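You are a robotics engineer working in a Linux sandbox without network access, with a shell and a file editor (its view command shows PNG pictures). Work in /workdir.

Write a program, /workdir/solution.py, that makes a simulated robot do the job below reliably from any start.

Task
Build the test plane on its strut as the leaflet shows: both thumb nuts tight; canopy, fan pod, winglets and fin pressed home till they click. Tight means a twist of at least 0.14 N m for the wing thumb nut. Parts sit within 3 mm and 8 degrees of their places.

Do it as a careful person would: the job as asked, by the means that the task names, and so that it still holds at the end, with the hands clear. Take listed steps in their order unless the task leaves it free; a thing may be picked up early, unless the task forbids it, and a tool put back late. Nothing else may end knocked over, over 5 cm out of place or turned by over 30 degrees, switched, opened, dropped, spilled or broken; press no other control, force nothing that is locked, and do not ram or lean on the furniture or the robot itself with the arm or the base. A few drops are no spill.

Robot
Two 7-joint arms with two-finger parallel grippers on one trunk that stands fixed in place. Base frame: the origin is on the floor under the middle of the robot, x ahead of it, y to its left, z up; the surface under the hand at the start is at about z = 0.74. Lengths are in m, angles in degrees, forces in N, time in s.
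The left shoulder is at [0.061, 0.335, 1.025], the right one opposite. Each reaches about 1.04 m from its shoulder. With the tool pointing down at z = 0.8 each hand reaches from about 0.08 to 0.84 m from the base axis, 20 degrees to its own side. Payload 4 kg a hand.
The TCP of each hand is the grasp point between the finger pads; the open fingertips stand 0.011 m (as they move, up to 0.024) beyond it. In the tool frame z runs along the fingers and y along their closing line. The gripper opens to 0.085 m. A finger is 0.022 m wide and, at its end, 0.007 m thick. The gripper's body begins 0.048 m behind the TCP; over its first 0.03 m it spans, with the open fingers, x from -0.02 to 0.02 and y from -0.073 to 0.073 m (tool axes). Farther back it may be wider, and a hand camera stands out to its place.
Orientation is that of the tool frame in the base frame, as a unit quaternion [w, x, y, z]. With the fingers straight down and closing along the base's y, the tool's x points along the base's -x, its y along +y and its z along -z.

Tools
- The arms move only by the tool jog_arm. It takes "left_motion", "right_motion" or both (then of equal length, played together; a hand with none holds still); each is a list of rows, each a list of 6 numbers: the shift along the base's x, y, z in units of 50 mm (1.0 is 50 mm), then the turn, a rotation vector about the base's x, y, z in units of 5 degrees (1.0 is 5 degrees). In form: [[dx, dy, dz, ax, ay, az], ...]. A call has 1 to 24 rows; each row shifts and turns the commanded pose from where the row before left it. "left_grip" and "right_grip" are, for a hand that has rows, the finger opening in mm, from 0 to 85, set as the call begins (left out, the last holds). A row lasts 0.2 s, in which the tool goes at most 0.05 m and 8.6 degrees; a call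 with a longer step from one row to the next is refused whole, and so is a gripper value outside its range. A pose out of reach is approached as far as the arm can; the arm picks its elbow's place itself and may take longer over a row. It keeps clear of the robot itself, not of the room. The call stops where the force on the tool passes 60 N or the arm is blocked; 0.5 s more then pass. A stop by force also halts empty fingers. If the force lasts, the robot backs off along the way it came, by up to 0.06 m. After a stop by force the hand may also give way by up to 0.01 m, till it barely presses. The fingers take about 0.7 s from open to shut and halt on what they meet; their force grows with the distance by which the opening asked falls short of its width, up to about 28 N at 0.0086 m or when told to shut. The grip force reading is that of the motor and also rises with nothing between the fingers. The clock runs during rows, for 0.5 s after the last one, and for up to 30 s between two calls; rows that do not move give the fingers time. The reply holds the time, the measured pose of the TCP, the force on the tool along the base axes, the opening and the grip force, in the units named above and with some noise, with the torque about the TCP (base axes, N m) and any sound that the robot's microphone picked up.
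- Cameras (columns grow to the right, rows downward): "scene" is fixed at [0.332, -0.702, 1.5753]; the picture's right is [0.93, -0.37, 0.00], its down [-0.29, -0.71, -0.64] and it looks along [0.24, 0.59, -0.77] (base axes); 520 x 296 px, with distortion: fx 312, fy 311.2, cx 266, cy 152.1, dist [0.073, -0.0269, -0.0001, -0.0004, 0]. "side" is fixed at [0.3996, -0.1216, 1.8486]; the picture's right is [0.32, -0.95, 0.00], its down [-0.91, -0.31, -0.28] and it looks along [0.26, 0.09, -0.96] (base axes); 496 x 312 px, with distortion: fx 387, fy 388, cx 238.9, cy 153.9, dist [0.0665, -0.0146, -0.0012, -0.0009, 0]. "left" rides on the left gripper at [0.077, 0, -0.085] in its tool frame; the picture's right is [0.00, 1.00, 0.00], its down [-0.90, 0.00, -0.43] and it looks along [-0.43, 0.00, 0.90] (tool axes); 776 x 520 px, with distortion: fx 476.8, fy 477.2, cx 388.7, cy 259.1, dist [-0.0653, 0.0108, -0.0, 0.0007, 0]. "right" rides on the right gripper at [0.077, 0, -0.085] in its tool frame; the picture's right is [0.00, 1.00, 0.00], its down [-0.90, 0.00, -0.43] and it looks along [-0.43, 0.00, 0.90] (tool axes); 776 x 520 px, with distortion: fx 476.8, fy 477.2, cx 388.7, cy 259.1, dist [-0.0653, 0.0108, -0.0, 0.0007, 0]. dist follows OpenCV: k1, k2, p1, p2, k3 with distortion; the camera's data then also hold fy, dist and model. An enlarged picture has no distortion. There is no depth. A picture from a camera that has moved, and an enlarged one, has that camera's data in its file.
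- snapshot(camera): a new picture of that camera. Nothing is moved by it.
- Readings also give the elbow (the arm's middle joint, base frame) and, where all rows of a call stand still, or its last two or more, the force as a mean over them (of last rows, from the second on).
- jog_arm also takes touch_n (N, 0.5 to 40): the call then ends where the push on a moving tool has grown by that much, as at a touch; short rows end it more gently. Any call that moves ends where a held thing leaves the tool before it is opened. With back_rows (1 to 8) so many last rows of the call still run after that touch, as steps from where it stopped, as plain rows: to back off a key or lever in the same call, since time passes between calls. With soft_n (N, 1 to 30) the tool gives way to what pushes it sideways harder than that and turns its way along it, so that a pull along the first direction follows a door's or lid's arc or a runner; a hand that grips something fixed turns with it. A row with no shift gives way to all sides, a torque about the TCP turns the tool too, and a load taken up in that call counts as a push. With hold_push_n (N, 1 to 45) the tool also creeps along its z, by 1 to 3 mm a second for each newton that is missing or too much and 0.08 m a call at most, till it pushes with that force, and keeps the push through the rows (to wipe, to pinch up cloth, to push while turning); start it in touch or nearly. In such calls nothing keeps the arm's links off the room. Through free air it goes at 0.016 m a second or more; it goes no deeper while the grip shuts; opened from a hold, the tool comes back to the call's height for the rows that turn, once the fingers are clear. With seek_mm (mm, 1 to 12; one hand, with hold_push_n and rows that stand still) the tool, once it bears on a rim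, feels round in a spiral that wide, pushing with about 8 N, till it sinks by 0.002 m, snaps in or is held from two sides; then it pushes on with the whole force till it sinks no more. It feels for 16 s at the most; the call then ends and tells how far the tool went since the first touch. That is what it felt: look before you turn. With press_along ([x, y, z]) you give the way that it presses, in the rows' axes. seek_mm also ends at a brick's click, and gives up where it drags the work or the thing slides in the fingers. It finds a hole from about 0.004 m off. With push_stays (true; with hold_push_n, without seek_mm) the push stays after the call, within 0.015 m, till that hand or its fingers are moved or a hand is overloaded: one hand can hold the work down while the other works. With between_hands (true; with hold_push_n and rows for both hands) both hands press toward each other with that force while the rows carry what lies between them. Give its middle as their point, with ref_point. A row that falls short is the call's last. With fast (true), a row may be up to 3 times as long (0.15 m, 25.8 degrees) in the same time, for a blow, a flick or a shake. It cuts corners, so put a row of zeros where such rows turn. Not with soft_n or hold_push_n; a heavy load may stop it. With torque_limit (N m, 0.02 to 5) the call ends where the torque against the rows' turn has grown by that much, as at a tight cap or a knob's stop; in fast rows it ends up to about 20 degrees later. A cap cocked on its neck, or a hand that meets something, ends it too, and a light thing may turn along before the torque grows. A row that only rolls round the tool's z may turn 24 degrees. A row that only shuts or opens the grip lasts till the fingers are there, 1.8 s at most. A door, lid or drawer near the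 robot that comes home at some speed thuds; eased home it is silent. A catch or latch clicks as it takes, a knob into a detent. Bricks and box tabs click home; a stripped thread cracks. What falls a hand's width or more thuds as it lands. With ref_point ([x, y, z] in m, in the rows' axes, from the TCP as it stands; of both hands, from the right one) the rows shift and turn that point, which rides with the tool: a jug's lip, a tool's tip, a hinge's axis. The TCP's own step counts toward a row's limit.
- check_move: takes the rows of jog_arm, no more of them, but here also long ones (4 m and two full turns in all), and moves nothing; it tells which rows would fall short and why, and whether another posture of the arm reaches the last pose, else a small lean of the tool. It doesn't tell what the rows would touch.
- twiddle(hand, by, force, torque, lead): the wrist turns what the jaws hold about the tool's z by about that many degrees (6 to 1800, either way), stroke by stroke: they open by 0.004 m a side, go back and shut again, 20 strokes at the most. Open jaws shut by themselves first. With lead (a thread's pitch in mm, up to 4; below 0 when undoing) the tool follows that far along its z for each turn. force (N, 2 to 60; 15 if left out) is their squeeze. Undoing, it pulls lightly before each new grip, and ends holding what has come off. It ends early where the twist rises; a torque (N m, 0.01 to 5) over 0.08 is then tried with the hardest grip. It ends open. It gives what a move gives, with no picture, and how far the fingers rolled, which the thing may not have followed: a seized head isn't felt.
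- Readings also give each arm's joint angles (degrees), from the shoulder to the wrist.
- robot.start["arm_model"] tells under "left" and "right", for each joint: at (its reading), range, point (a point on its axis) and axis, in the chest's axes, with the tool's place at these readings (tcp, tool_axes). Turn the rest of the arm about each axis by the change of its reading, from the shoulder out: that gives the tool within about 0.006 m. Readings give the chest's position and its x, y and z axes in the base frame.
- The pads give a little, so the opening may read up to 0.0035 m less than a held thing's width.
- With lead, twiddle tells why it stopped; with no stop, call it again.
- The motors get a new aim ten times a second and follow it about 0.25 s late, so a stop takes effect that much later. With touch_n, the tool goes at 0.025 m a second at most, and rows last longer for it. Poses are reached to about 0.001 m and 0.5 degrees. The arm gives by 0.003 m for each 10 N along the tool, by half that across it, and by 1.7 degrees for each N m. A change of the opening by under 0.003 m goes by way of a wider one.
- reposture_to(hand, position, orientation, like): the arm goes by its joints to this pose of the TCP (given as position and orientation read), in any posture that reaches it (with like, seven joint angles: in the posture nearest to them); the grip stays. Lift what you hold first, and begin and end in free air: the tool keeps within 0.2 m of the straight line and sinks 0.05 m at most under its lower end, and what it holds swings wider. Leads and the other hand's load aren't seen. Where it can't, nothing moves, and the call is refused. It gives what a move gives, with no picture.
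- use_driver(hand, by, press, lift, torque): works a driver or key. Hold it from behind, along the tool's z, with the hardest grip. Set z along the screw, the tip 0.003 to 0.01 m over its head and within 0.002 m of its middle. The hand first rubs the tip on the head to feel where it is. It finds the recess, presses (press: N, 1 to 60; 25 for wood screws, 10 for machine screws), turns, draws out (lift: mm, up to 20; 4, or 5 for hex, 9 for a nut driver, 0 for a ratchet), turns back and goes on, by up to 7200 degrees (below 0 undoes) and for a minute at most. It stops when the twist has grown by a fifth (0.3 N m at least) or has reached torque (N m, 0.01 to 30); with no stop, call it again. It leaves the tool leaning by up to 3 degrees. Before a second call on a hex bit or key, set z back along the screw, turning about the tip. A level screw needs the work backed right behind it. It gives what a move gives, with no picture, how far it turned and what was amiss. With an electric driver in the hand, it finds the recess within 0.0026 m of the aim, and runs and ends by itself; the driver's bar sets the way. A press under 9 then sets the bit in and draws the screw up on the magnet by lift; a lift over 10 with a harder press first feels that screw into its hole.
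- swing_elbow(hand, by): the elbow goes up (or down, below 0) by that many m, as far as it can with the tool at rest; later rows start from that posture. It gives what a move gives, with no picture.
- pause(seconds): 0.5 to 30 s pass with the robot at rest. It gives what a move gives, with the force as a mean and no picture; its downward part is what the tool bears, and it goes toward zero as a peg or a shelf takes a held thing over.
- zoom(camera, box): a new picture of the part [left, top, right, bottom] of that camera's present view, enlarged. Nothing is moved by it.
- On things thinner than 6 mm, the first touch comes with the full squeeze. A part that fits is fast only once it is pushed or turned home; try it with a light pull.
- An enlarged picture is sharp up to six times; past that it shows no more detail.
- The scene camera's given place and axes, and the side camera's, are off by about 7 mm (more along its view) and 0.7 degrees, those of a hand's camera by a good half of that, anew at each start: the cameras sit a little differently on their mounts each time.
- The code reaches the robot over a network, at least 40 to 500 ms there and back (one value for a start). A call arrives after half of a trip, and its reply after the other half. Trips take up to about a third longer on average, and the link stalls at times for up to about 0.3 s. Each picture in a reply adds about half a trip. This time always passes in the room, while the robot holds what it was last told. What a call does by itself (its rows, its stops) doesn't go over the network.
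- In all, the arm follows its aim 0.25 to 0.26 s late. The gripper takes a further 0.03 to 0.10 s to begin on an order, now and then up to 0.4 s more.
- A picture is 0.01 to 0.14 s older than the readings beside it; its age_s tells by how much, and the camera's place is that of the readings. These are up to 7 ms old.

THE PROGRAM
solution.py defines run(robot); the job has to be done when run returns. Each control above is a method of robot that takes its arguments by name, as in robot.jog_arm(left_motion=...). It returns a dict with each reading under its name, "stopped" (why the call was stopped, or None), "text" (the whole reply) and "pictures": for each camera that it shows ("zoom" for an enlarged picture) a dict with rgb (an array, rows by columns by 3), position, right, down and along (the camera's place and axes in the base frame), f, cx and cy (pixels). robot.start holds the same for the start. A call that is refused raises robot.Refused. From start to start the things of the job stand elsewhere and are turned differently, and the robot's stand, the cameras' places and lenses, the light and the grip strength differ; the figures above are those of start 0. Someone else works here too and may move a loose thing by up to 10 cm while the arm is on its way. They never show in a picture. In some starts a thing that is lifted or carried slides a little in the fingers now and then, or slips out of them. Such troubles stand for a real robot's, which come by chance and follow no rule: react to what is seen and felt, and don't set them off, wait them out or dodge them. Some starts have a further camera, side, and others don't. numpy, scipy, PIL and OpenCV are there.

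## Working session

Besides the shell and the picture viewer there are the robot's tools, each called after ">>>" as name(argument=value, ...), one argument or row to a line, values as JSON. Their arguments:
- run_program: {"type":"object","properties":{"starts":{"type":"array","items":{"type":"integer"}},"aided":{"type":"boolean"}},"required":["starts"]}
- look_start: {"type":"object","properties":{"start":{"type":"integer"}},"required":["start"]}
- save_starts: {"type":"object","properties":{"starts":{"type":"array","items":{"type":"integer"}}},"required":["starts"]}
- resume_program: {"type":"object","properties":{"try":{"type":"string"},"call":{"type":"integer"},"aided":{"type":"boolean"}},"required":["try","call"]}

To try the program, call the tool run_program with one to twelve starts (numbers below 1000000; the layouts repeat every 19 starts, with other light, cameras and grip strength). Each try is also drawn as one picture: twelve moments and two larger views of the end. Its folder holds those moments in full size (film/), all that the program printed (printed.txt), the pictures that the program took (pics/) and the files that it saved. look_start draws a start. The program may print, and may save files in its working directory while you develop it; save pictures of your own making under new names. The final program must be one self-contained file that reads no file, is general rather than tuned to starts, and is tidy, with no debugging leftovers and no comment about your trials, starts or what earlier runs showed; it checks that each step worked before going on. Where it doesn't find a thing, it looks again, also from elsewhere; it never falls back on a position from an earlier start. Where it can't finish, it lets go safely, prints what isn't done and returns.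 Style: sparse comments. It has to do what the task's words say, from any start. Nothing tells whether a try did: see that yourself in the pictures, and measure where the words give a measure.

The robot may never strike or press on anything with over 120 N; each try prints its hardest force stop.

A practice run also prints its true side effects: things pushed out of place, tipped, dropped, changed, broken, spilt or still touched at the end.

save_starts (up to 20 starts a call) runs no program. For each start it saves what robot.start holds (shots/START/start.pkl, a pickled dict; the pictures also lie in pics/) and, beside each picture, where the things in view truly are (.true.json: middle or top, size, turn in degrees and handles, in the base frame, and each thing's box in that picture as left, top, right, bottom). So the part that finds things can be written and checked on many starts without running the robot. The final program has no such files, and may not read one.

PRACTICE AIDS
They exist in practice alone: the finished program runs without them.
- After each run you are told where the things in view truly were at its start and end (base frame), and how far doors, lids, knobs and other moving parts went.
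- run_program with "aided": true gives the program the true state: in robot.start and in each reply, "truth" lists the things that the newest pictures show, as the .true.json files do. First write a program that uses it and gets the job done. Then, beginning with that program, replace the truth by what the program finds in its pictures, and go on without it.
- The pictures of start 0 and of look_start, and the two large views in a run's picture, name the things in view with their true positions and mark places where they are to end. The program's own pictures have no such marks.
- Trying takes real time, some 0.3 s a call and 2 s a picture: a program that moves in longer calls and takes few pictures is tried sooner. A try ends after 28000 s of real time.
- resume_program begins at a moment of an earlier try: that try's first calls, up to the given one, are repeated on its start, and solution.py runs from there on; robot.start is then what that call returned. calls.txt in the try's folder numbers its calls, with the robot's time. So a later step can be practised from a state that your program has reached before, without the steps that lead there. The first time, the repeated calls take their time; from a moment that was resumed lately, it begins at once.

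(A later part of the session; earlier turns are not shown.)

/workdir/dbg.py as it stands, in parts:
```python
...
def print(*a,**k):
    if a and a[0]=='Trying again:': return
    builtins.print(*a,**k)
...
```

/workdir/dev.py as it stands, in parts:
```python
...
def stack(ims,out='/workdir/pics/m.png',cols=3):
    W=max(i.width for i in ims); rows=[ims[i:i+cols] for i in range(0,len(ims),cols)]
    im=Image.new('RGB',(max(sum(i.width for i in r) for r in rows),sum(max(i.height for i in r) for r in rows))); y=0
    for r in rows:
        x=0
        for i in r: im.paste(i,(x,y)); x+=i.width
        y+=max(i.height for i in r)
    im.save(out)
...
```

```bash
cd /workdir && grep -n 'fan pod\|!!' runs/038_start80/log.txt | cut -c1-220 | head -40; ls runs/038_start80/*.pk | tr '\n' ' ' | cut -c1-1500; grep -l DRAG runs/*/log.txt; cat dbg.py
```

```text
56:  recognise fan pod 15 () {} [522.  -54.7 740.1] [68.1 -0.  -0. ] 0.3s
300:!! TROUBLE the fingers missed the tailplane
301:!! step the fingers missed the tailplane
375:!! TROUBLE a part slipped out of the fingers
376:!! step a part slipped out of the fingers
535:== MOVE fan pod right relay w30 sqTrue tilt 0/0 cost 0.0 from [522.  -54.7 740.1] [68.1 -0.  -0. ] to [ 439.4 -220.   740. ] [0. 0. 0.]
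540:   fit check fan pod score 0.00 n165 moved [0. 0. 0.] [0. 0. 0.]
542:!! TROUBLE the fan pod has moved
543:!! step the fan pod has moved
549:  sightings fan pod 3 0 [[581.0, -74.0, 748.0]] true ([0.581, -0.068, 0.76], -82.0, 135)
560:  sightings fan pod 2 2 [[580.0, -71.0, 757.0]] true ([0.581, -0.068, 0.76], -82.0, 135)
562:== FOUND fan pod [580.9 -67.8 759.9] up [ 0.01 -0.75 -0.66] tilt 131 score 0.86 alike 0.92 8.4s true ([0.581, -0.068, 0.76], -82.0, 135)
816:!! step no way to take the fan pod
822:  sightings fan pod 6 0 [[575.0, -69.0, 748.0]] true ([0.581, -0.068, 0.76], -82.0, 135)
831:  sightings fan pod 2 3 [[581.0, -73.0, 760.0], [580.0, -82.0, 739.0]] true ([0.581, -0.068, 0.76], -82.0, 135)
833:== FOUND fan pod [581.  -67.7 760.3] up [ 0.01 -0.75 -0.66] tilt 132 score 0.83 alike 0.92 8.2s true ([0.581, -0.068, 0.76], -82.0, 135)
834:!! step no way to take the fan pod
840:  sightings fan pod 6 0 [[575.0, -69.0, 748.0]] true ([0.581, -0.068, 0.76], -82.0, 135)
849:  sightings fan pod 2 3 [[581.0, -73.0, 761.0], [580.0, -82.0, 739.0]] true ([0.581, -0.068, 0.76], -82.0, 135)
851:== FOUND fan pod [581.  -67.7 760.3] up [ 0.01 -0.75 -0.66] tilt 132 score 0.83 alike 0.92 8.1s true ([0.581, -0.068, 0.76], -82.0, 135)
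852:!! step no way to take the fan pod
858:  sightings fan pod 6 0 [[575.0, -69.0, 748.0]] true ([0.581, -0.068, 0.76], -82.0, 135)
867:  sightings fan pod 2 3 [[581.0, -73.0, 761.0], [580.0, -82.0, 741.0]] true ([0.581, -0.068, 0.76], -82.0, 135)
869:== FOUND fan pod [581.1 -67.5 760.6] up [ 0.01 -0.74 -0.67] tilt 132 score 0.79 alike 0.92 8.0s true ([0.581, -0.068, 0.76], -82.0, 135)
870:!! step no way to take the fan pod
876:  sightings fan pod 6 0 [[575.0, -69.0, 748.0]] true ([0.581, -0.068, 0.76], -82.0, 135)
885:  sightings fan pod 2 3 [[581.0, -73.0, 760.0], [580.0, -82.0, 740.0]] true ([0.581, -0.068, 0.76], -82.0, 135)
887:== FOUND fan pod [581.  -67.8 760.2] up [ 0.01 -0.75 -0.66] tilt 132 score 0.80 alike 0.92 8.1s true ([0.581, -0.068, 0.76], -82.0, 135)
888:!! step no way to take the fan pod
894:  sightings fan pod 6 0 [[575.0, -68.0, 748.0]] true ([0.581, -0.068, 0.76], -82.0, 135)
903:  sightings fan pod 2 3 [[581.0, -73.0, 761.0], [580.0, -82.0, 740.0]] true ([0.581, -0.068, 0.76], -82.0, 135)
905:== FOUND fan pod [581.1 -67.6 760.2] up [ 0.01 -0.75 -0.66] tilt 132 score 0.80 alike 0.92 8.2s true ([0.581, -0.068, 0.76], -82.0, 135)
906:!! step no way to take the fan pod
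runs/038_start80/fits.pk runs/038_start80/ident194.pk runs/038_start80/ident246.pk runs/038_start80/ident273.pk runs/038_start80/ident357.pk runs/038_start80/ident547.pk runs/038_start80/ident558.pk runs/038_start80/ident569.pk runs/038_start80/ident580.pk runs/038_start80/ident591.pk runs/038_start80/state040.pk runs/038_start80/state060.pk runs/038_start80/state077.pk runs/038_start80/state092.pk runs/038_start80/state111.pk runs/038_start80/state127.pk runs/038_start80/state142.pk runs/038_start80/state165.pk runs/038_start80/state183.pk runs/038_start80/state221.pk runs/038_start80/state233.pk runs/038_start80/state261.pk runs/038_start80/state300.pk runs/038_start80/state317.pk runs/038_start80/state340.pk runs/038_start80/state344.pk runs/038_start80/state373.pk runs/038_start80/state392.pk runs/038_start80/state407.pk runs/038_start80/state460.pk runs/038_start80/state504.pk runs/038_start80/state522.pk runs/038_start80/state536.pk runs/038_start80/state547.pk runs/038_start80/state558.pk runs/038_start80/state569.pk runs/038_start80/state580.pk runs/038_start80/v002.pk runs/038_start80/v004.pk runs/038_start80/v007.pk runs/038_start80/v009.pk runs/038_start80/v011.pk runs/038_start80/v014.pk runs/038_start80/v017.pk runs/038_start80/v020.pk runs/038_start80/v023.pk runs/038_start80/v026.pk runs/038_start80/v028.pk runs/038_start80/v031.pk runs/038_start80/v034.pk runs/038_start80/v037.pk runs/038_start80/v040.pk runs/038_start80/v044.pk runs/038_start80/v052.pk runs/0
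runs/031_start38/log.txt
runs/035_start65/log.txt
runs/036_start59/log.txt
runs/038_start80/log.txt


# ======== development only
import pickle, os, time, glob, sys, traceback
from PIL import Image
def desc(T): return f"{np.round(T[:3,3]*1000,1)} {np.round(Rotation.from_matrix(T[:3,:3]).as_euler('ZYX',degrees=True),1)}"
np.set_printoptions(suppress=True,linewidth=200)
FAILS=collections.Counter(); MOST_FAILS=6; LOG=None; TRUTH=[None]; NC=[0]; NP=[0]; TT=[0]
def log(*a): print(*a,file=LOG,flush=True)
class Wrap:
    def __init__(s,r): s.r=r; s.start=r.start; s.Refused=r.Refused
    def __getattr__(s,n):
        f=getattr(s.r,n)
        def g(**k):
            try: r=f(**k)
            except s.Refused as e: log('!! REFUSED',n,k if n!='jog_arm' else '',e); raise
            NC[0]+=1
            if n in('snapshot','zoom'): TRUTH[0]=r.get('truth'); return r
            side=k.get('hand') or ('left' if 'left_motion' in k else 'right'); TT[0]=r['t']
            ex=[l for l in r['text'].split('\n') if not l.startswith(('left_','right_','chest','t:','left j','right j'))]
            ex=[l.replace('the commanded pose is now the measured one','').replace("the commanded pose now lies on the row's line, as far along as the tool got",'').replace('the force on the tool changed by as much as was asked','TOUCH') for l in ex]
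            o={a:(len(b) if 'motion' in a else np.round(b,2).tolist() if a!='hand' else '') for a,b in k.items() if a not in('like','orientation','position','hand')}
            w,x,y,z=r[side+'_orientation']; R=Rotation.from_quat([x,y,z,w]).as_matrix()
            log(f"#{NC[0]} t{r['t']:.0f} {n[:4]} {side[0]}",' '.join(f"{a.split('_')[-1] if a.startswith(side) else a}={b}" for a,b in o.items()),'->',np.round(np.array(r[side+'_position'])*1000,1),f"tilt{angle(R[:,2],-EZ):.0f}",'F',r[side+'_ft_force'],f"w{r[side+'_grip_width']*1000:.1f}",'J',np.round(r[side+'_joint angles'])[[2,6]],*ex)
            return r
        return g
_picture=Hand.picture
def picture(self,target=None,radius=0.0):
    v=_picture(self,target,radius); NP[0]+=1; v.name=f'v{NC[0]:03d}'
    Image.fromarray(v.rgb).save(v.name+'.jpg',quality=93)
    pickle.dump(dict(position=v.stated[:3,3],right=v.stated[:3,0],down=v.stated[:3,1],along=v.stated[:3,2],f=v.f[0],fy=v.f[1],cx=v.c[0],cy=v.c[1],dist=v.dist,mount=v.mount.copy(),tool=self.at,opening=self.opening,side=self.side,truth=TRUTH[0]),open(v.name+'.pk','wb'))
    log(f'#{NC[0]} picture',v.name,'zoom' if target is not None else 'wide'); return v
Hand.picture=picture
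_fit=fit_edges; FITS=[]
def kind_of(shape): return next((k for k,s in SHAPES.items() if s is shape),'fuselage' if shape is FUSELAGE else 'rack' if shape is RACK else 'joined')
def fit_edges(views,shape,T,*a,**k):
    f=_fit(views,shape,T,*a,**k); who=[sys._getframe(i).f_code.co_name for i in (1,2,3)]
    if who[0]=='<genexpr>' and who[1]=='in_hand' or who[0] in('rated','attempt'): return f
    if 'recognise' not in who and 'find_rack' not in who and len(views):
        d=inv(T)@f.T
        log('   fit',who[who[0]=='refit'],kind_of(shape),f'score {f.score:.2f} n{f.count}','moved',np.round(d[:3,3]*1000,1),np.round(rotvec(d[:3,:3]),1))
        FITS.append((views[0].name,kind_of(shape),T,f.T,who[who[0]=='refit'])); pickle.dump(FITS,open('fits.pk','wb'))
    return f
_like=likeness
def likeness(*a,**k):
    r=_like(*a,**k)
    if sys._getframe(1).f_code.co_name in('check','in_place','find_racked','inspect'): log('   alike',round(r[0],2),round(r[1]/MM**2))
    return r
_rec=Scene.recognise
def recognise(self,part,views,*a,**k):
    t=time.process_time(); r=_rec(self,part,views,*a,**k); log('  recognise',part.kind,len(views),a,k,part.T is not None and desc(part.T),f'{time.process_time()-t:.1f}s'); return r
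Scene.recognise=recognise
_sg=Scene.sightings
def sightings(self,part,rays,earlier):
    r=_sg(self,part,rays,earlier); log('  sightings',part.kind,len(rays),len(earlier),[np.round(p*1000).tolist() for p in r[:4]],'true',truth_of(part.kind,part.last_seen if part.last_seen is not None else EZ)); return r
Scene.sightings=sightings
_gu=Scene.guesses
def guesses(self,part,point,views):
    t=time.process_time(); r=_gu(self,part,point,views); log('  guesses',np.round(point*1000),[[round(float(s),2) for s,_ in x[:2]] for x in r],f'{time.process_time()-t:.1f}s'); return r
Scene.guesses=guesses
_id=Scene.identify
def identify(self,part,point,views):
    t=time.process_time(); _id(self,part,point,views); t=time.process_time()-t; ok=part.T is not None; gs=[pose(point-part.shape.middle)]; T=part.T if ok else gs[0]
    pickle.dump(dict(kind=part.kind,index=self.parts.index(part),point=point,guesses=gs,views=[v.name for v in views],T=part.T,things=[(kind_of(s),P) for s,P in self.things([part])]),open(f'ident{NC[0]:03d}.pk','wb'))
    f=_fit(views,part.shape,T,np.full(6,1e-6),[0.7],self.things([part])); c=apply(T,part.shape.middle)
    log('== FOUND' if ok else '!! NOT IDENTIFIED',part.kind,np.round(c*1000,1),'up',np.round(T[2,:3],2),f'tilt {angle(T[:3,2],EZ):.0f} score {f.score:.2f} alike {_like(self.sights(part,views,c[2]),part.shape,T,False)[0]:.2f} {t:.1f}s','true',truth_of(part.kind,c))
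Scene.identify=identify
_ft=Builder.find_top
def find_top(self,part):
    _ft(self,part); log('== TOP',part.studied,np.round(part.T[2,:3],2),truth_of(part.kind,part.centre))
Builder.find_top=find_top
_fin=Builder.finish
def finish(self,part,place,*a,**k):
    r=_fin(self,part,place,*a,**k); log('== DONE' if r else '!! NOT DONE',part.kind); return r
Builder.finish=finish
_pr=Builder.press
def press(self,*a): log('== PRESS'); return _pr(self,*a)
Builder.press=press
_shift=Builder.shift
def shift(self,part,place,move):
    t=lambda w:f"{angle(w.poses[0][:3,2],-EZ):.0f}"
    log('== MOVE',part.kind,move.hand.side,'relay' if move.offset is None else 'mount',f'w{move.grasp.width:.0f} sq{move.grasp.square} tilt {t(move.pick[0])}/{t(move.put[0])} cost {move.cost:.1f} from',desc(part.T),'to',desc(move.goal))
    try: return _shift(self,part,place,move)
    except Trouble as e: log('!! TROUBLE',e); raise
Builder.shift=shift
_ver=Builder.sits
def sits(self,part,place,*a,**k):
    r=_ver(self,part,place,*a,**k)
    log('== SITS' if r else '!! NOT SITS',part.kind,part.T is not None and desc(inv(self.scene.seat(place))@part.T),truth_of(part.kind,self.scene.seat(place)[:3,3])); return r
Builder.sits=sits
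TRUE_NAMES={'battery':'flight battery','servo':'tail servo','wing':'main wing','fin':'tail fin','thumb nut':'wing thumb nut'}
def truth_of(kind,near):
    ts=[t for t in TRUTH[0] or [] if t['name']==TRUE_NAMES.get(kind,kind)]
    if not ts: return None
    t=min(ts,key=lambda t:norm(np.array(t['centre'])-near)); return t['centre'],t['yaw'],t['tilt']
_inh=Builder.in_hand
def in_hand(self,hand,part,view,*a):
    hold=part.hold; h=_inh(self,hand,part,view,*a); d=h@inv(hold); c=apply(hold,part.shape.middle); slid=abs((apply(d,c)-c)[2])>0.6*MM or (norm(rotvec(d[:3,:3]))>3.5)
    t=truth_of(part.kind,apply(hand.at,c)); e=t and (np.round((apply(inv(hand.at),np.array(t[0])-hand.offset)-c)*1000,1).tolist(),t[2],round(angle((hand.at@hold)[:3,2],EZ)))
    log('   hold',part.kind,'!! SLID' if slid else '',np.round((apply(d,c)-c)*1000,1),np.round(rotvec(d[:3,:3]),1),'true',e)
    FITS.append((view.name,part.kind,hand.at@hold,hand.at@h,'in_hand'))
    return h
Builder.in_hand=in_hand
def save(b):
    sc=b.scene; ix=lambda p:sc.parts.index(p)
    pickle.dump(dict(plane=sc.plane,rack=sc.rack,floor=(sc.floor.bare,sc.floor.top.astype(np.float16)),parts=[{k:v for k,v in p.__dict__.items() if k not in('shape','views')} for p in sc.parts],filled={sc.places.index(pl):ix(p) for pl,p in sc.filled.items()},tight=[sc.places.index(p) for p in b.tight],hands=[(h.mount,h.offset,h.aim) for h in b.hands],traces=[(kind_of(s),T) for s,T in sc.traces]),open(f'state{NC[0]:03d}.pk','wb'))
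    log('-- state',NC[0])
_step=Builder.step
def step(self,place):
    if STOP_AT and place.kind==STOP_AT: raise SystemExit
    save(self)
    try: return _step(self,place)
    except Trouble as e:
        log('!! step',e); FAILS[place]+=1+3*('not to be found' in str(e))
        if FAILS[place]>=MOST_FAILS: give_up(self,place)
        raise
Builder.step=step
def give_up(b,place): raise SystemExit
_tighten=Builder.tighten
def tighten(self,place):
    save(self); log('== TIGHTEN')
    try: return _tighten(self,place)
    except Trouble as e:
        log('!! tighten',e); FAILS[place]+=1
        if FAILS[place]>=MOST_FAILS: raise SystemExit
        raise
Builder.tighten=tighten
def restore(b,path):
    d=pickle.load(open(path,'rb')); sc=b.scene=Scene(d['plane'],leaflet()); sc.rack=d['rack']
    sc.floor=Floor([],[]); sc.floor.bare=d['floor'][0]; sc.floor.top=np.where(d['floor'][1]<0.745,TABLE_Z,d['floor'][1].astype(float))
    for p,x in zip(sc.parts,d['parts']): p.__dict__.update(x)
    sc.filled={sc.places[i]:sc.parts[j] for i,j in d['filled'].items()}; b.tight={sc.places[i] for i in d['tight']}
    sc.traces=[(SHAPES[k],T) for k,T in d['traces']]
    for h,(m,o,a) in zip(b.hands,d['hands']): h.mount[:]=m; h.offset=o; h.take(h.reply); h.aim=h.at
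    b.ear.clicks=sc.catches(); b.planner=Planner(sc,b.hands); b.map_floor=lambda:None
import builtins
def print(*a,**k):
    if a and a[0]=='Trying again:': return
    builtins.print(*a,**k)
_run=run; _init=Hand.__init__
def run(robot):
    global LOG
    LOG=open('log.txt','w'); robot=Wrap(robot)
    if RESUME:
        folder,call=RESUME; NC[0]=call
        st=pickle.load(open(f"/workdir/shots/{int(folder.split('start')[1])%19}/start.pkl",'rb'))
        Hand.__init__=lambda s,r,side,start,ear:_init(s,r,side,st,ear)
        Builder.survey=lambda b:restore(b,f'/workdir/runs/{folder}/state{call:03d}.pk')
    try: _run(robot)
    except SystemExit: print('stopped on purpose')
    except Exception: log(traceback.format_exc()); print(traceback.format_exc()[-600:])
    print('sim time',TT[0],'calls',NC[0],'pictures',NP[0],'cpu',round(time.process_time()))
_drag=Builder.drag
def drag(self,part,move):
    log('== DRAG',part.kind,move.hand.side,desc(part.T),'to',desc(move.goal),'tool',desc(move.pick[0].poses[0])); return _drag(self,part,move)
Builder.drag=drag
```

```bash
cd /workdir && grep -n -A14 'DRAG' runs/038_start80/log.txt | cut -c1-220 | head -40; grep -n -A12 'DRAG' runs/036_start59/log.txt runs/035_start65/log.txt runs/031_start38/log.txt -h | cut -c1-220 | head -80; sed -n 290,301p runs/038_start80/log.txt | cut -c1-220
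```

```text
405:== DRAG tailplane left [499.9  46.5 759.8] [-54.4 -89.7   6.5] to [539.9  46.5 759.8] [-54.4 -89.7   6.5] tool [498.1  48.7 807.3] [  0.   0. 180.]
406-#255 t502 jog_ r motion=19 -> [ 300.  -331.7 1054.1] tilt0 F [-0.2, 1.5, -0.4] w85.1 J [10. -2.]
407-#256 t504 jog_ l motion=9 grip=1.0 -> [497.2  50.3 971.1] tilt0 F [-0.2, -1.0, 1.0] w0.0 J [-12. -38.]
408-#257 t506 jog_ l motion=5 -> [498.3  48.4 877.1] tilt0 F [-0.2, 0.7, 0.0] w0.0 J [-10. -39.]
409-#258 t509 jog_ l touch_n=4 motion=11 -> [498.7  49.6 806.9] tilt0 F [-0.1, 0.2, 0.1] w0.0 J [ -9. -39.]
410-#259 t511 jog_ l hold_push_n=3 press_along=[-0.0, -0.0, -1.0] motion=6 -> [499.3  49.  803.7] tilt0 F [-0.4, 0.3, 3.2] w0.0 J [ -9. -39.]
411-#260 t514 jog_ l hold_push_n=3 press_along=[0, 0, -1] motion=10 -> [538.1  49.1 794.9] tilt0 F [-0.6, -0.8, 0.0] w0.0 J [ -9. -37.]
412-#261 t518 jog_ l touch_n=10 motion=11 -> [538.7  48.6 878.6] tilt0 F [0.7, -0.8, 0.0] w0.0 J [-10. -36.]
413--- state 261
414-#262 t519 jog_ l motion=5 grip=85.0 -> [542.3  47.4 972. ] tilt15 F [0.5, -0.9, 0.1] w85.5 J [ -6. -43.]
415-#263 t520 repo l  -> [540.4  48.6 970.2] tilt15 F [-0.1, -0.5, 0.4] w85.5 J [ -1. -40.]
416-#264 t522 jog_ l motion=3 -> [540.   49.5 934. ] tilt15 F [-0.3, 0.5, 0.7] w85.5 J [ -0. -42.]
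417-#265 picture v265 wide
418-  sightings tailplane 4 0 [[516.0, 41.0, 748.0]] true ([0.515, 0.038, 0.742], 132.0, 0)
419-  guesses [516.  41. 748.] [[0.92, 0.89], [0.92, 0.92]] 0.6s
367:== DRAG canopy left [677.7 549.7 739.7] [111.8  -0.   -0. ] to [660.4 648.2 739.7] [111.8  -0.   -0. ] tool [678.6 546.9 789.7] [  0.   0. 180.]
368-#213 t454 jog_ l motion=17 grip=1.0 -> [679.  547.4 970.4] tilt0 F [0.4, -0.1, 0.4] w0.0 J [-2. 19.]
369-#214 t455 jog_ l motion=5 -> [678.8 547.2 858.8] tilt0 F [-0.1, -0.3, 0.1] w0.0 J [-2. 18.]
370-#215 t459 jog_ l touch_n=4 motion=11 -> [679.1 547.4 789.9] tilt0 F [-0.2, -0.1, 0.5] w0.0 J [-2. 18.]
371-#216 t461 jog_ l hold_push_n=3 press_along=[-0.0, -0.0, -1.0] motion=6 -> [678.9 546.7 787.4] tilt0 F [-1.2, -0.5, 2.8] w0.0 J [-2. 18.]
372-#217 t466 jog_ l hold_push_n=3 press_along=[0, 0, -1] motion=21 -> [661.2 645.4 787.5] tilt0 F [-0.4, -1.0, 2.5] w0.0 J [-2. 27.]
373-#218 t469 jog_ l touch_n=10 motion=10 -> [661.9 646.  859.6] tilt0 F [-0.1, -0.1, 1.0] w0.0 J [-2. 27.]
374--- state 218
375-#219 t472 jog_ l motion=6 grip=85.0 -> [663.2 647.9 967.3] tilt15 F [-0.7, -0.6, 0.0] w85.4 J [-7. 31.]
376-#220 t474 repo l  -> [663.2 648.7 969.9] tilt15 F [-0.1, -0.3, -1.1] w85.4 J [-1. 34.]
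377-#221 t475 jog_ l motion=3 -> [661.9 648.  934.4] tilt15 F [0.4, -1.2, 0.3] w85.4 J [-1. 34.]
378-#222 picture v222 wide
379-  sightings canopy 2 0 [[669.0, 613.0, 748.0]] true ([0.669, 0.612, 0.752], -68.0, 0)
--
475:== DRAG tailplane left [569.7 365.2 748.4] [ 80.3 -22.3  -0. ] to [529.7 365.2 748.4] [ 80.3 -22.3  -0. ] tool [570.5 381.  787. ] [ 120.    0. -180.]
476-#302 t729 jog_ l motion=24 grip=1.0 -> [569.8 367.2 969.3] tilt1 F [-0.3, -1.0, 0.9] w0.2 J [ 38. -43.]
477-#303 t731 jog_ l motion=7 grip=1.0 -> [571.2 381.5 969. ] tilt0 F [-0.2, 0.2, -0.9] w0.2 J [ 52. -90.]
478-#304 t734 repo l  -> [571.1 381.1 969.6] tilt0 F [1.2, 0.3, 0.4] w0.2 J [  -0. -114.]
479-#305 t736 jog_ l motion=5 -> [569.3 381.6 857.2] tilt0 F [-0.5, 0.3, 0.2] w0.2 J [  -0. -114.]
480-#306 t740 jog_ l touch_n=4 motion=11 -> [570.1 381.4 786.4] tilt0 F [-0.2, 0.5, -0.4] w0.2 J [   0. -114.]
481-#307 t741 jog_ l hold_push_n=3 press_along=[-0.0, -0.0, -1.0] motion=6 -> [571.1 381.8 782.4] tilt0 F [-1.3, -0.5, 2.9] w0.2 J [   0. -114.]
482-#308 t744 jog_ l hold_push_n=3 press_along=[0, 0, -1] motion=10 -> [531.1 382.  771.5] tilt0 F [0.0, -0.3, 0.4] w0.2 J [   1. -113.]
483-#309 t748 jog_ l touch_n=10 motion=11 -> [530.9 381.9 856.2] tilt0 F [-0.2, -0.2, -0.1] w0.2 J [   2. -113.]
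484--- state 309
485-#310 t753 jog_ l motion=20 grip=85.0 -> [532.8 366.1 971.4] tilt15 F [0.9, -0.3, -0.2] w85.0 J [-27.  -6.]
486-#311 t755 repo l  -> [532.3 364.3 970. ] tilt15 F [-0.5, -0.1, -0.3] w85.0 J [-0.  6.]
487-#312 t756 jog_ l motion=3 -> [531.9 363.1 933.3] tilt15 F [0.3, 0.1, -0.3] w85.0 J [-0.  6.]
--
508:== DRAG tailplane left [564.5 358.3 740.8] [79.3 -0.   0. ] to [470.6 392.5 740.8] [79.3 -0.   0. ] tool [564.  357.4 772.7] [  0.   0. 180.]
509-#326 t788 jog_ l motion=16 grip=1.0 -> [566.  357.6 969.4] tilt0 F [-0.4, -0.1, 0.0] w0.1 J [23. 13.]
510-#327 t789 repo l  -> [564.2 357.9 969.5] tilt0 F [0.0, -0.3, 0.1] w0.1 J [0. 3.]
511-#328 t791 jog_ l motion=6 -> [564.2 358.  841.4] tilt0 F [0.0, -0.1, -0.5] w0.1 J [0. 4.]
512-#329 t795 jog_ l touch_n=4 motion=11 -> [564.2 357.8 772.1] tilt0 F [-0.6, 0.8, -0.7] w0.1 J [0. 4.]
513-#330 t797 jog_ l hold_push_n=3 press_along=[-0.0, -0.0, -1.0] motion=6 -> [564.8 357.8 768.6] tilt0 F [-0.6, 0.5, 3.5] w0.1 J [0. 4.]
514-#331 t802 jog_ l hold_push_n=3 press_along=[0, 0, -1] motion=21 -> [470.8 392.6 768.9] tilt0 F [0.5, 0.4, 2.9] w0.1 J [-0.  8.]
515-#332 t805 jog_ l touch_n=10 motion=10 -> [469.6 390.6 842. ] tilt0 F [-0.2, -0.7, -0.1] w0.1 J [-1.  8.]
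516--- state 332
517-#333 t807 jog_ l motion=6 grip=85.0 -> [472.7 393.5 969.8] tilt15 F [-1.7, -0.4, 0.3] w85.2 J [-2. 14.]
518-#334 t808 repo l  -> [472.6 392.9 969.4] tilt15 F [0.1, -0.8, -0.4] w85.2 J [-2. 14.]
519-#335 t809 jog_ l motion=3 -> [472.6 393.2 933. ] tilt15 F [-0.3, 0.9, -0.3] w85.2 J [-2. 14.]
520-#336 picture v336 wide
--
76:== DRAG thumb nut 45 45 [-0.06  0.    0.  ] ([0.566, -0.365, 0.746], -115.0, 0) ([0.554, -0.364, 0.748], -108.0, 43) [-12.   1.   2.]
77-Traceback (most recent call last):
78-  File "solution.py", line 2319, in run
79-    try: _run(robot)
80-         ~~~~^^^^^^^
81-  File "solution.py", line 2162, in run
82-    builder.build()
83-    ~~~~~~~~~~~~~^^
84-  File "solution.py", line 2349, in build
85-    test(P('nose weight',[0,0]),0,0,[-0.06,0],3)
86-         ~^^^^^^^^^^^^^^^^^^^^^
87-  File "solution.py", line 2347, in <lambda>
88-    P=lambda k,near:min([p for p in sc.parts if p.kind==k and p.T is not None],key=lambda p:norm(p.centre[:2]-near))
#177 t329 jog_ l motion=6 -> [695.6 286.9 834.1] tilt0 F [0.1, 0.3, 0.6] w54.1 J [14.  1.]
#178 picture v178 zoom
   fit check tailplane score 0.92 n978 moved [-0.   0.2  0.2] [ 0.3 -0.2  0. ]
   fit check tailplane score 0.90 n978 moved [ 0.  -0.1  0.8] [ 0. -0. -0.]
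   alike 0.94 4222
#179 t333 jog_ l touch_n=4 motion=9 -> [696.8 285.9 767.5] tilt0 F [-0.2, 0.7, -1.4] w54.1 J [13.  2.]
#180 t334 jog_ l touch_n=4 motion=2 -> [697.8 284.9 765. ] tilt0 F [-0.8, -0.5, 0.7] w54.1 J [13.  2.] stopped in row 2 (left hand): TOUCH; 
#181 t336 jog_ l motion=3 grip=0.0 -> [697.8 285.1 765. ] tilt0 F [-0.5, 0.5, 0.1] w0.0 J [12.  2.]
#182 t338 jog_ l motion=1 grip=54.0 -> [697.8 285.  765.1] tilt0 F [-0.2, -1.0, -0.7] w54.0 J [12.  2.]
#183 t339 jog_ l motion=6 -> [698.1 284.9 833.2] tilt0 F [-0.9, -0.9, 0.3] w54.0 J [13.  2.]
!! TROUBLE the fingers missed the tailplane
!! step the fingers missed the tailplane
```

```bash
cd /workdir && cat > t1.py <<'E'
from dev import *
ims=[Image.open(f'runs/038_start80/{n}').resize((700,469)) for n in sorted(os.listdir('runs/038_start80')) if n.endswith('.jpg') and (344<int(n[1:4])<358 or 540<int(n[1:4])<548)]
print(len(ims)); stack(ims[:6],cols=2)
E
python3 t1.py
```

```text
5
```

View /workdir/pics/m.png

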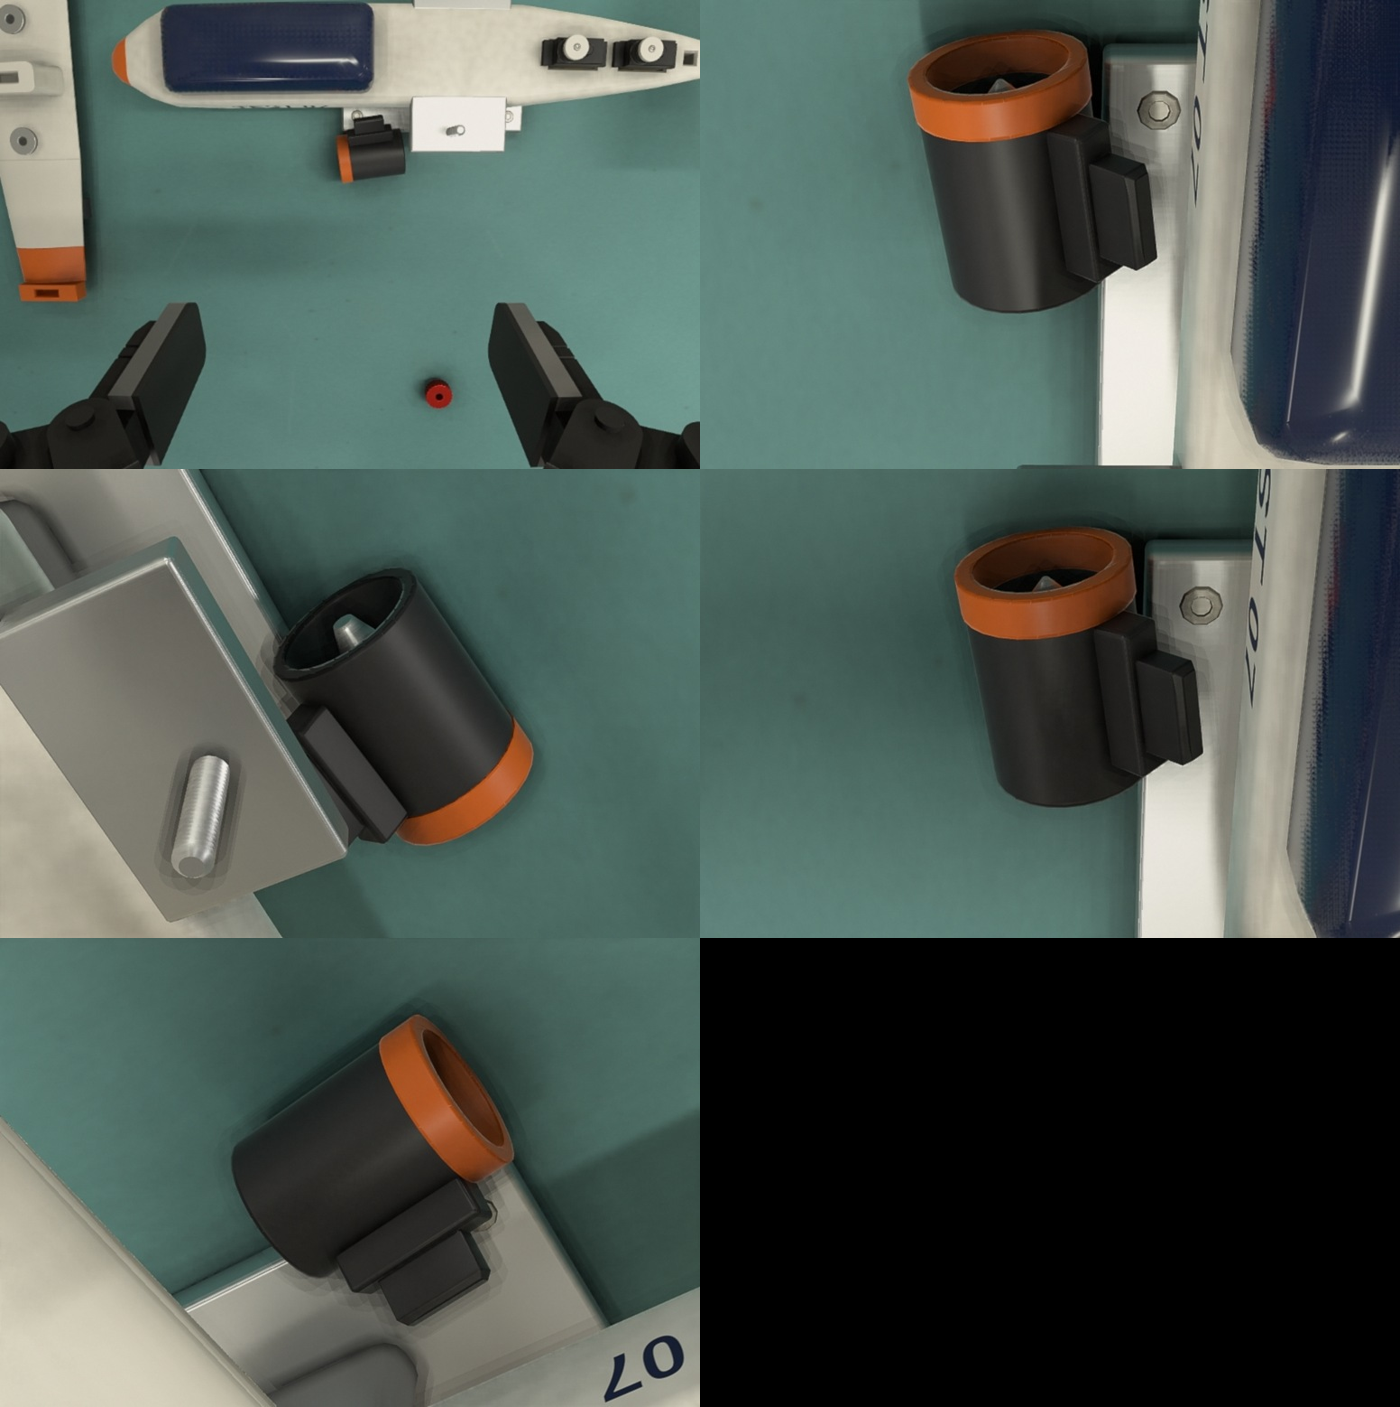

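```bash
cd /workdir && sed -n 278,335p runs/038_start80/log.txt | cut -c1-220; sed -n 315,327p runs/038_start78/log.txt | cut -c1-220; sed -n 520,528p runs/035_start65/log.txt | cut -c1-200; grep -c 'missed the tailplane' runs/03[5-8]*/log.txt | grep -v ':0'
```

```text
#169 t313 jog_ l motion=5 -> [672.4 321.9 873.7] tilt5 F [0.5, -0.9, 0.6] w85.0 J [  1. -87.]
#170 picture v170 zoom
#171 t318 jog_ l motion=24 grip=85.0 -> [673.4 255.4 970.7] tilt5 F [-0.1, 0.1, -0.9] w85.0 J [-26.  55.]
#172 t319 jog_ l motion=2 grip=85.0 -> [673.4 250.  970.5] tilt5 F [0.0, 0.3, 0.3] w85.0 J [-28.  68.]
#173 t321 repo l  -> [673.6 248.4 970. ] tilt5 F [0.4, -0.2, 0.7] w85.0 J [-1. 78.]
#174 t323 jog_ l motion=5 -> [672.  249.7 871.2] tilt5 F [0.0, 0.7, -0.4] w85.0 J [-1. 77.]
#175 picture v175 zoom
   fit either_end tailplane score 0.94 n678 moved [-1.  -0.8 -0.6] [1.6 7.9 0.3]
   fit either_end tailplane score 0.91 n678 moved [-0.  -0.   0.8] [ 0. -0. -0.]
   fit either_end tailplane score 0.40 n678 moved [ 1.  -0.1  0.3] [-0.2  6.2  0. ]
== MOVE tailplane left relay w40 sqTrue tilt 0/0 cost 1.1 from [673.6 284.7 740.8] [91.3 -0.   0. ] to [380. -80. 740.] [120.   0.   0.]
#176 t327 jog_ l motion=15 grip=54.0 -> [696.1 286.3 970.1] tilt0 F [0.0, -0.4, 0.7] w54.1 J [13. -1.]
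#177 t329 jog_ l motion=6 -> [695.6 286.9 834.1] tilt0 F [0.1, 0.3, 0.6] w54.1 J [14.  1.]
#178 picture v178 zoom
   fit check tailplane score 0.92 n978 moved [-0.   0.2  0.2] [ 0.3 -0.2  0. ]
   fit check tailplane score 0.90 n978 moved [ 0.  -0.1  0.8] [ 0. -0. -0.]
   alike 0.94 4222
#179 t333 jog_ l touch_n=4 motion=9 -> [696.8 285.9 767.5] tilt0 F [-0.2, 0.7, -1.4] w54.1 J [13.  2.]
#180 t334 jog_ l touch_n=4 motion=2 -> [697.8 284.9 765. ] tilt0 F [-0.8, -0.5, 0.7] w54.1 J [13.  2.] stopped in row 2 (left hand): TOUCH; 
#181 t336 jog_ l motion=3 grip=0.0 -> [697.8 285.1 765. ] tilt0 F [-0.5, 0.5, 0.1] w0.0 J [12.  2.]
#182 t338 jog_ l motion=1 grip=54.0 -> [697.8 285.  765.1] tilt0 F [-0.2, -1.0, -0.7] w54.0 J [12.  2.]
#183 t339 jog_ l motion=6 -> [698.1 284.9 833.2] tilt0 F [-0.9, -0.9, 0.3] w54.0 J [13.  2.]
!! TROUBLE the fingers missed the tailplane
!! step the fingers missed the tailplane
-- state 183
#184 t341 jog_ l motion=6 grip=85.0 -> [677.1 286.9 968.2] tilt15 F [0.0, -0.2, 0.9] w85.1 J [16.  4.]
#185 t342 jog_ l motion=3 -> [675.5 284.6 931.4] tilt15 F [-0.3, -0.4, -0.4] w85.1 J [15.  4.]
#186 picture v186 wide
  sightings tailplane 2 0 [[739.0, 329.0, 748.0]] true ([0.737, 0.331, 0.742], -98.0, 0)
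  guesses [739. 329. 748.] [[0.9, 0.88], [0.91, 0.91]] 0.6s
#187 t347 jog_ l motion=14 grip=85.0 -> [725.9 365.7 970.8] tilt5 F [0.4, -1.0, 1.1] w85.1 J [ 28. -78.]
#188 t349 repo l  -> [726.  367.  969.9] tilt5 F [0.3, 0.1, 0.4] w85.1 J [  2. -84.]
#189 t351 jog_ l motion=5 -> [740.6 369.5 880.4] tilt5 F [-0.4, 0.8, 0.1] w85.1 J [  2. -83.]
#190 picture v190 zoom
#191 t356 jog_ l motion=24 grip=85.0 -> [726.1 302.1 969.4] tilt5 F [0.0, -0.7, -0.1] w85.1 J [-6. 69.]
#192 t357 jog_ l motion=2 grip=85.0 -> [726.4 295.8 969.4] tilt5 F [0.3, -0.4, 0.7] w85.1 J [-8. 84.]
#193 t359 jog_ l motion=5 -> [739.9 294.3 879.7] tilt5 F [0.4, 0.5, -0.8] w85.1 J [-8. 82.]
#194 picture v194 zoom
  sightings tailplane 2 2 [[743.0, 329.0, 743.0]] true ([0.737, 0.331, 0.742], -98.0, 0)
  guesses [743. 329. 743.] [[0.73, 0.7], [0.73, 0.7]] 0.8s
== FOUND tailplane [737.2 331.5 743.2] up [0. 0. 1.] tilt 0 score 0.95 alike 0.81 5.1s true ([0.737, 0.331, 0.742], -98.0, 0)
#195 t369 jog_ l motion=15 -> [ 301.9  330.3 1051.3] tilt0 F [0.6, -0.3, 0.7] w85.1 J [-2.  1.]
#196 t373 jog_ r motion=17 grip=85.0 -> [672.9 300.  965. ] tilt41 F [-0.2, -0.4, -0.5] w84.9 J [-28.  18.]
#197 t375 repo r  -> [671.7 298.5 970.5] tilt41 F [0.0, 0.3, 0.4] w84.9 J [-1. 29.]
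#198 t377 jog_ r motion=5 -> [670.6 298.7 854.3] tilt41 F [0.3, -0.1, -0.3] w84.9 J [ 1. 26.]
#199 picture v199 zoom
#200 t382 jog_ r motion=21 -> [ 301.5 -331.1 1053.7] tilt0 F [-0.1, -0.3, -1.0] w84.9 J [33. -9.]
#201 t384 repo r  -> [ 300.7 -329.8 1054.9] tilt0 F [0.6, -1.0, -1.1] w84.9 J [ 2. -0.]
#202 t388 jog_ l motion=13 grip=85.0 -> [731.7 294.  970. ] tilt5 F [-0.8, 0.6, -0.3] w85.1 J [-12.  91.]
#203 t389 jog_ l motion=5 -> [732.2 295.3 872.2] tilt5 F [-0.3, -0.6, -0.4] w85.1 J [-12.  88.]
#204 picture v204 zoom
   fit either_end tailplane score 0.93 n609 moved [-0.3  0.3  0.1] [-0.4  0.3 -0.3]
   fit either_end tailplane score 0.87 n609 moved [ 0.4 -0.2  0.4] [0.  0.  0.2]
   fit either_end tailplane score 0.49 n641 moved [ 0.3 -0.1  0.6] [ 0.3 -0.5 -0.1]
   fit either_end tailplane score 0.44 n641 moved [-0.4  0.2  0.2] [ 0.  -0.   0.3]
== MOVE tailplane left relay w40 sqTrue tilt 15/15 cost 0.5 from [737.1 331.7 740.4] [81.7  0.   0. ] to [380. -80. 740.] [-90.   0.   0.]
#205 t393 jog_ l motion=15 grip=54.0 -> [716.8 336.5 971.5] tilt15 F [0.5, 0.4, -0.2] w54.0 J [-2. 10.]
#206 t395 jog_ l motion=6 -> [715.5 333.2 833.7] tilt15 F [0.5, -0.3, 0.7] w54.0 J [-2. 11.]
== MOVE tailplane left relay w36 sqFalse tilt 24/24 cost 2.5 from [666.5 773.1 751.1] [116.5 -33.5  -0.1] to [398.8 180.  751.2] [-180.   -33.5   -0.1]
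#193 t426 jog_ l motion=15 grip=50.0 -> [644.9 740.3 970.2] tilt24 F [0.6, -0.8, -1.3] w50.5 J [10.  5.]
#194 t428 jog_ l motion=6 -> [645.4 739.3 837.2] tilt24 F [0.4, -0.5, 0.0] w50.5 J [11.  2.]
#195 picture v195 zoom
   fit check tailplane score 0.87 n932 moved [-0.  0.  0.] [-0. -0.  0.]
   alike 0.93 4485
#196 t432 jog_ l touch_n=4 motion=9 -> [658.7 764.1 776.3] tilt24 F [-0.2, 0.3, -0.6] w50.5 J [10.  3.]
#197 t433 jog_ l touch_n=4 motion=2 -> [660.1 764.9 772.3] tilt24 F [-0.4, -0.8, 0.3] w50.5 J [10.  3.]
#198 t435 jog_ l motion=3 grip=0.0 -> [662.6 763.6 776.4] tilt24 F [2.2, -2.1, 4.8] w4.9 J [10.  3.]
#199 t437 jog_ l motion=1 grip=50.0 -> [662.3 763.6 776.2] tilt24 F [0.1, 0.3, 0.0] w49.5 J [10.  3.]
#200 t438 jog_ l motion=6 -> [645.4 739.9 836.5] tilt24 F [-0.5, 0.3, -0.6] w49.5 J [10.  3.]
!! TROUBLE the fingers missed the tailplane
!! step the fingers missed the tailplane
#336 picture v336 wide
  sightings tailplane 2 0 [[496.0, 385.0, 748.0]] true ([0.494, 0.387, 0.742], -101.0, 0)
  guesses [496. 385. 748.] [[0.9, 0.88], [0.92, 0.91]] 0.8s
#337 t814 jog_ l motion=14 grip=85.0 -> [496.1 424.5 970. ] tilt5 F [-0.2, -0.3, 0.0] w85.2 J [ 16. -66.]
#338 t816 jog_ l motion=4 -> [497.6 422.6 886.5] tilt5 F [0.0, -0.4, 0.7] w85.2 J [ 15. -62.]
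#339 picture v339 zoom
#340 t821 jog_ l motion=24 grip=85.0 -> [496.6 357.  970.2] tilt5 F [0.3, 0.6, 0.7] w85.2 J [-19.  64.]
#341 t822 jog_ l motion=2 grip=85.0 -> [496.9 349.9 969.9] tilt5 F [-0.4, -0.2, 0.3] w85.2 J [-23.  78.]
#342 t824 repo l  -> [496.8 349.8 969.6] tilt5 F [0.1, 0.1, 0.7] w85.2 J [-1. 86.]
runs/035_start59/log.txt:6
runs/035_start65/log.txt:4
runs/036_start59/log.txt:2
runs/036_start67/log.txt:2
runs/037_start65/log.txt:2
runs/038_start78/log.txt:4
runs/038_start80/log.txt:2
```

```bash
cd /workdir && grep -n 'class View' -A75 src/c_vision.py; cat mk.sh; cat ed.py; grep -n traces src/*.py *.py | grep -v '^_all\|^solution' | cut -c1-140
```

```text
18:class View:
19-    """A picture with its camera; `mount` is the correction to the camera's stated pose."""
20-
21-    def __init__(self, picture, mount, blockers=()):
22-        axes = np.array([picture["right"], picture["down"], picture["along"]]).T
23-        self.stated = pose(picture["position"], Rotation.from_matrix(axes).as_matrix())
24-        self.f = np.array([picture["f"], picture.get("fy", picture["f"])])
25-        self.c = np.array([picture["cx"], picture["cy"]])
26-        self.dist = np.array(picture.get("dist", np.zeros(5)), float)
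27-        self.rgb = picture["rgb"]
28-        self.size = np.array(self.rgb.shape[1::-1])
29-        self.mount, self.blockers = mount, list(blockers)
30-        self.nudge = np.zeros(3)
31-        self._tones = {}
32-
33-    @property
34-    def T(self):
35-        return shifted(self.stated @ self.mount, self.nudge)
36-
37-    def coarse(self, point, pixel):
38-        """The view scaled down so that a pixel spans that length at the point."""
39-        n = max(1, int(pixel * self.f[0] / norm(point - self.T[:3, 3])))
40-        view = copy.copy(self)
41-        view.colours = self.colours[::n, ::n]
42-        view.f, view.c, view.size = self.f / n, self.c / n, np.array(view.colours.shape[::-1])
43-        return view
44-
45-    def project(self, points):
46-        q = apply(inv(self.T), points)
47-        n = q[..., :2] / np.maximum(q[..., 2:], 1e-3)
48-        x, y = np.clip(n[..., 0], -2, 2), np.clip(n[..., 1], -2, 2)
49-        k1, k2, p1, p2 = self.dist[:4]
50-        r2 = x * x + y * y
51-        k = 1 + k1 * np.minimum(r2, 1.5) + k2 * np.minimum(r2, 1.5) ** 2
52-        return np.stack([x * k + 2 * p1 * x * y + p2 * (r2 + 2 * x * x),
53-                         y * k + 2 * p2 * x * y + p1 * (r2 + 2 * y * y)], -1) * self.f + self.c
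54-
55-    def on_level(self, pixels, z):
56-        K = np.array([[self.f[0], 0, self.c[0]], [0, self.f[1], self.c[1]], [0, 0, 1]])
57-        n = cv2.undistortPoints(np.array(pixels, float).reshape(-1, 1, 2), K, self.dist)[:, 0]
58-        T = self.T
59-        rays = np.c_[n, np.ones(len(n))] @ T[:3, :3].T
60-        return T[:3, 3] + rays * ((z - T[2, 3]) / np.minimum(rays[:, 2], -1e-3))[:, None]
61-
62-    def inside(self, pixels, border=2):
63-        return np.all((pixels >= border) & (pixels < self.size - 1 - border), axis=-1)
64-
65-    def hidden(self, points, others=()):
66-        hidden = ~self.inside(self.project(points))
67-        for shape, T in self.blockers + list(others):
68-            back = inv(T)
69-            hidden |= shape.hides(apply(back, points), apply(back, self.T[:3, 3]), 0.3 * MM)
70-        return hidden
71-
72-    def tones(self, blur):
73-        """Log brightness and two colour contrasts, which shadows change little."""
74-        if blur not in self._tones:
75-            logs = np.log(cv2.GaussianBlur(self.rgb.astype(np.float32), (0, 0), blur) + 40)
76-            mix = np.array([[0.33, 0.33, 0.33], [1.0, -1.0, 0], [0.5, 0.5, -1.0]], np.float32)
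77-            self._tones[blur] = logs @ mix.T
78-        return self._tones[blur]
79-
80-    @functools.cached_property
81-    def colours(self):
82-        logs = np.log(cv2.GaussianBlur(self.rgb.astype(np.float32), (0, 0), 0.6) + 8)
83-        teal = (logs[..., 1] - logs[..., 0] > 0.15) & (np.abs(logs[..., 1] - logs[..., 2]) < 0.22)
84-        logs -= np.median(logs[teal], axis=0) if teal.mean() > 0.02 else np.log([85, 120, 118])
85-        a, b = logs[..., 0] - logs[..., 1], logs[..., 1] - logs[..., 2]
86-        codes = np.argmin([((a - a0) / sa) ** 2 + ((b - b0) / sb) ** 2 + 2 * np.log(sa * sb)
87-                           for a0, b0, sa, sb in COLOURS.values()], axis=0).astype(np.uint8)
88-        light = logs.mean(2)
89-        plain = (codes == CODE["white"]) | (codes == CODE["dark"]) | ((codes == CODE["mat"]) & (light < -1.15))
90-        codes[plain] = np.where(light > 0, CODE["white"], CODE["dark"])[plain]
91-        return codes
92-
93-    def paint(self, shape, T, canvas, origin=0):
#!/bin/bash
# mk.sh [RESUME expr] [STOP_AT expr] [extra files]
cd /workdir; r=${1:-None}; s=${2:-None}; shift; shift; (cat src/*.py dbg.py; echo "RESUME=$r; STOP_AT=$s"; cat /dev/null "$@") > solution.py; python3 -c "import solution"; python3 -m pyflakes solution.py 2>/dev/null | head; date
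def sub(f,a,b):
    f='/workdir/'+f
    s=open(f).read(); assert s.count(a)==1,(f,a[:60],s.count(a)); open(f,'w').write(s.replace(a,b))
def cut(f,a,z,b):
    """replace from a up to (not including) z"""
    f='/workdir/'+f
    s=open(f).read(); assert s.count(a)==1,(f,a[:60],s.count(a)); i=s.index(a); j=s.index(z,i+1) if z else len(s); open(f,'w').write(s[:i]+b+s[j:])
src/e_scene.py:156:        self.traces, self.floor = [], None
src/e_scene.py:179:        self.traces.append((part.shape, T))
src/g_build.py:94:        self.scene.floor = Floor(self.wide_views, self.scene.things() + self.scene.traces)
dbg.py:106:    pickle.dump(dict(plane=sc.plane,rack=sc.rack,floor=(sc.floor.bare,sc.floor.top.astype(np.float16)),parts=[{k:v for k,v in p._
dbg.py:133:    sc.traces=[(SHAPES[k],T) for k,T in d['traces']]
```

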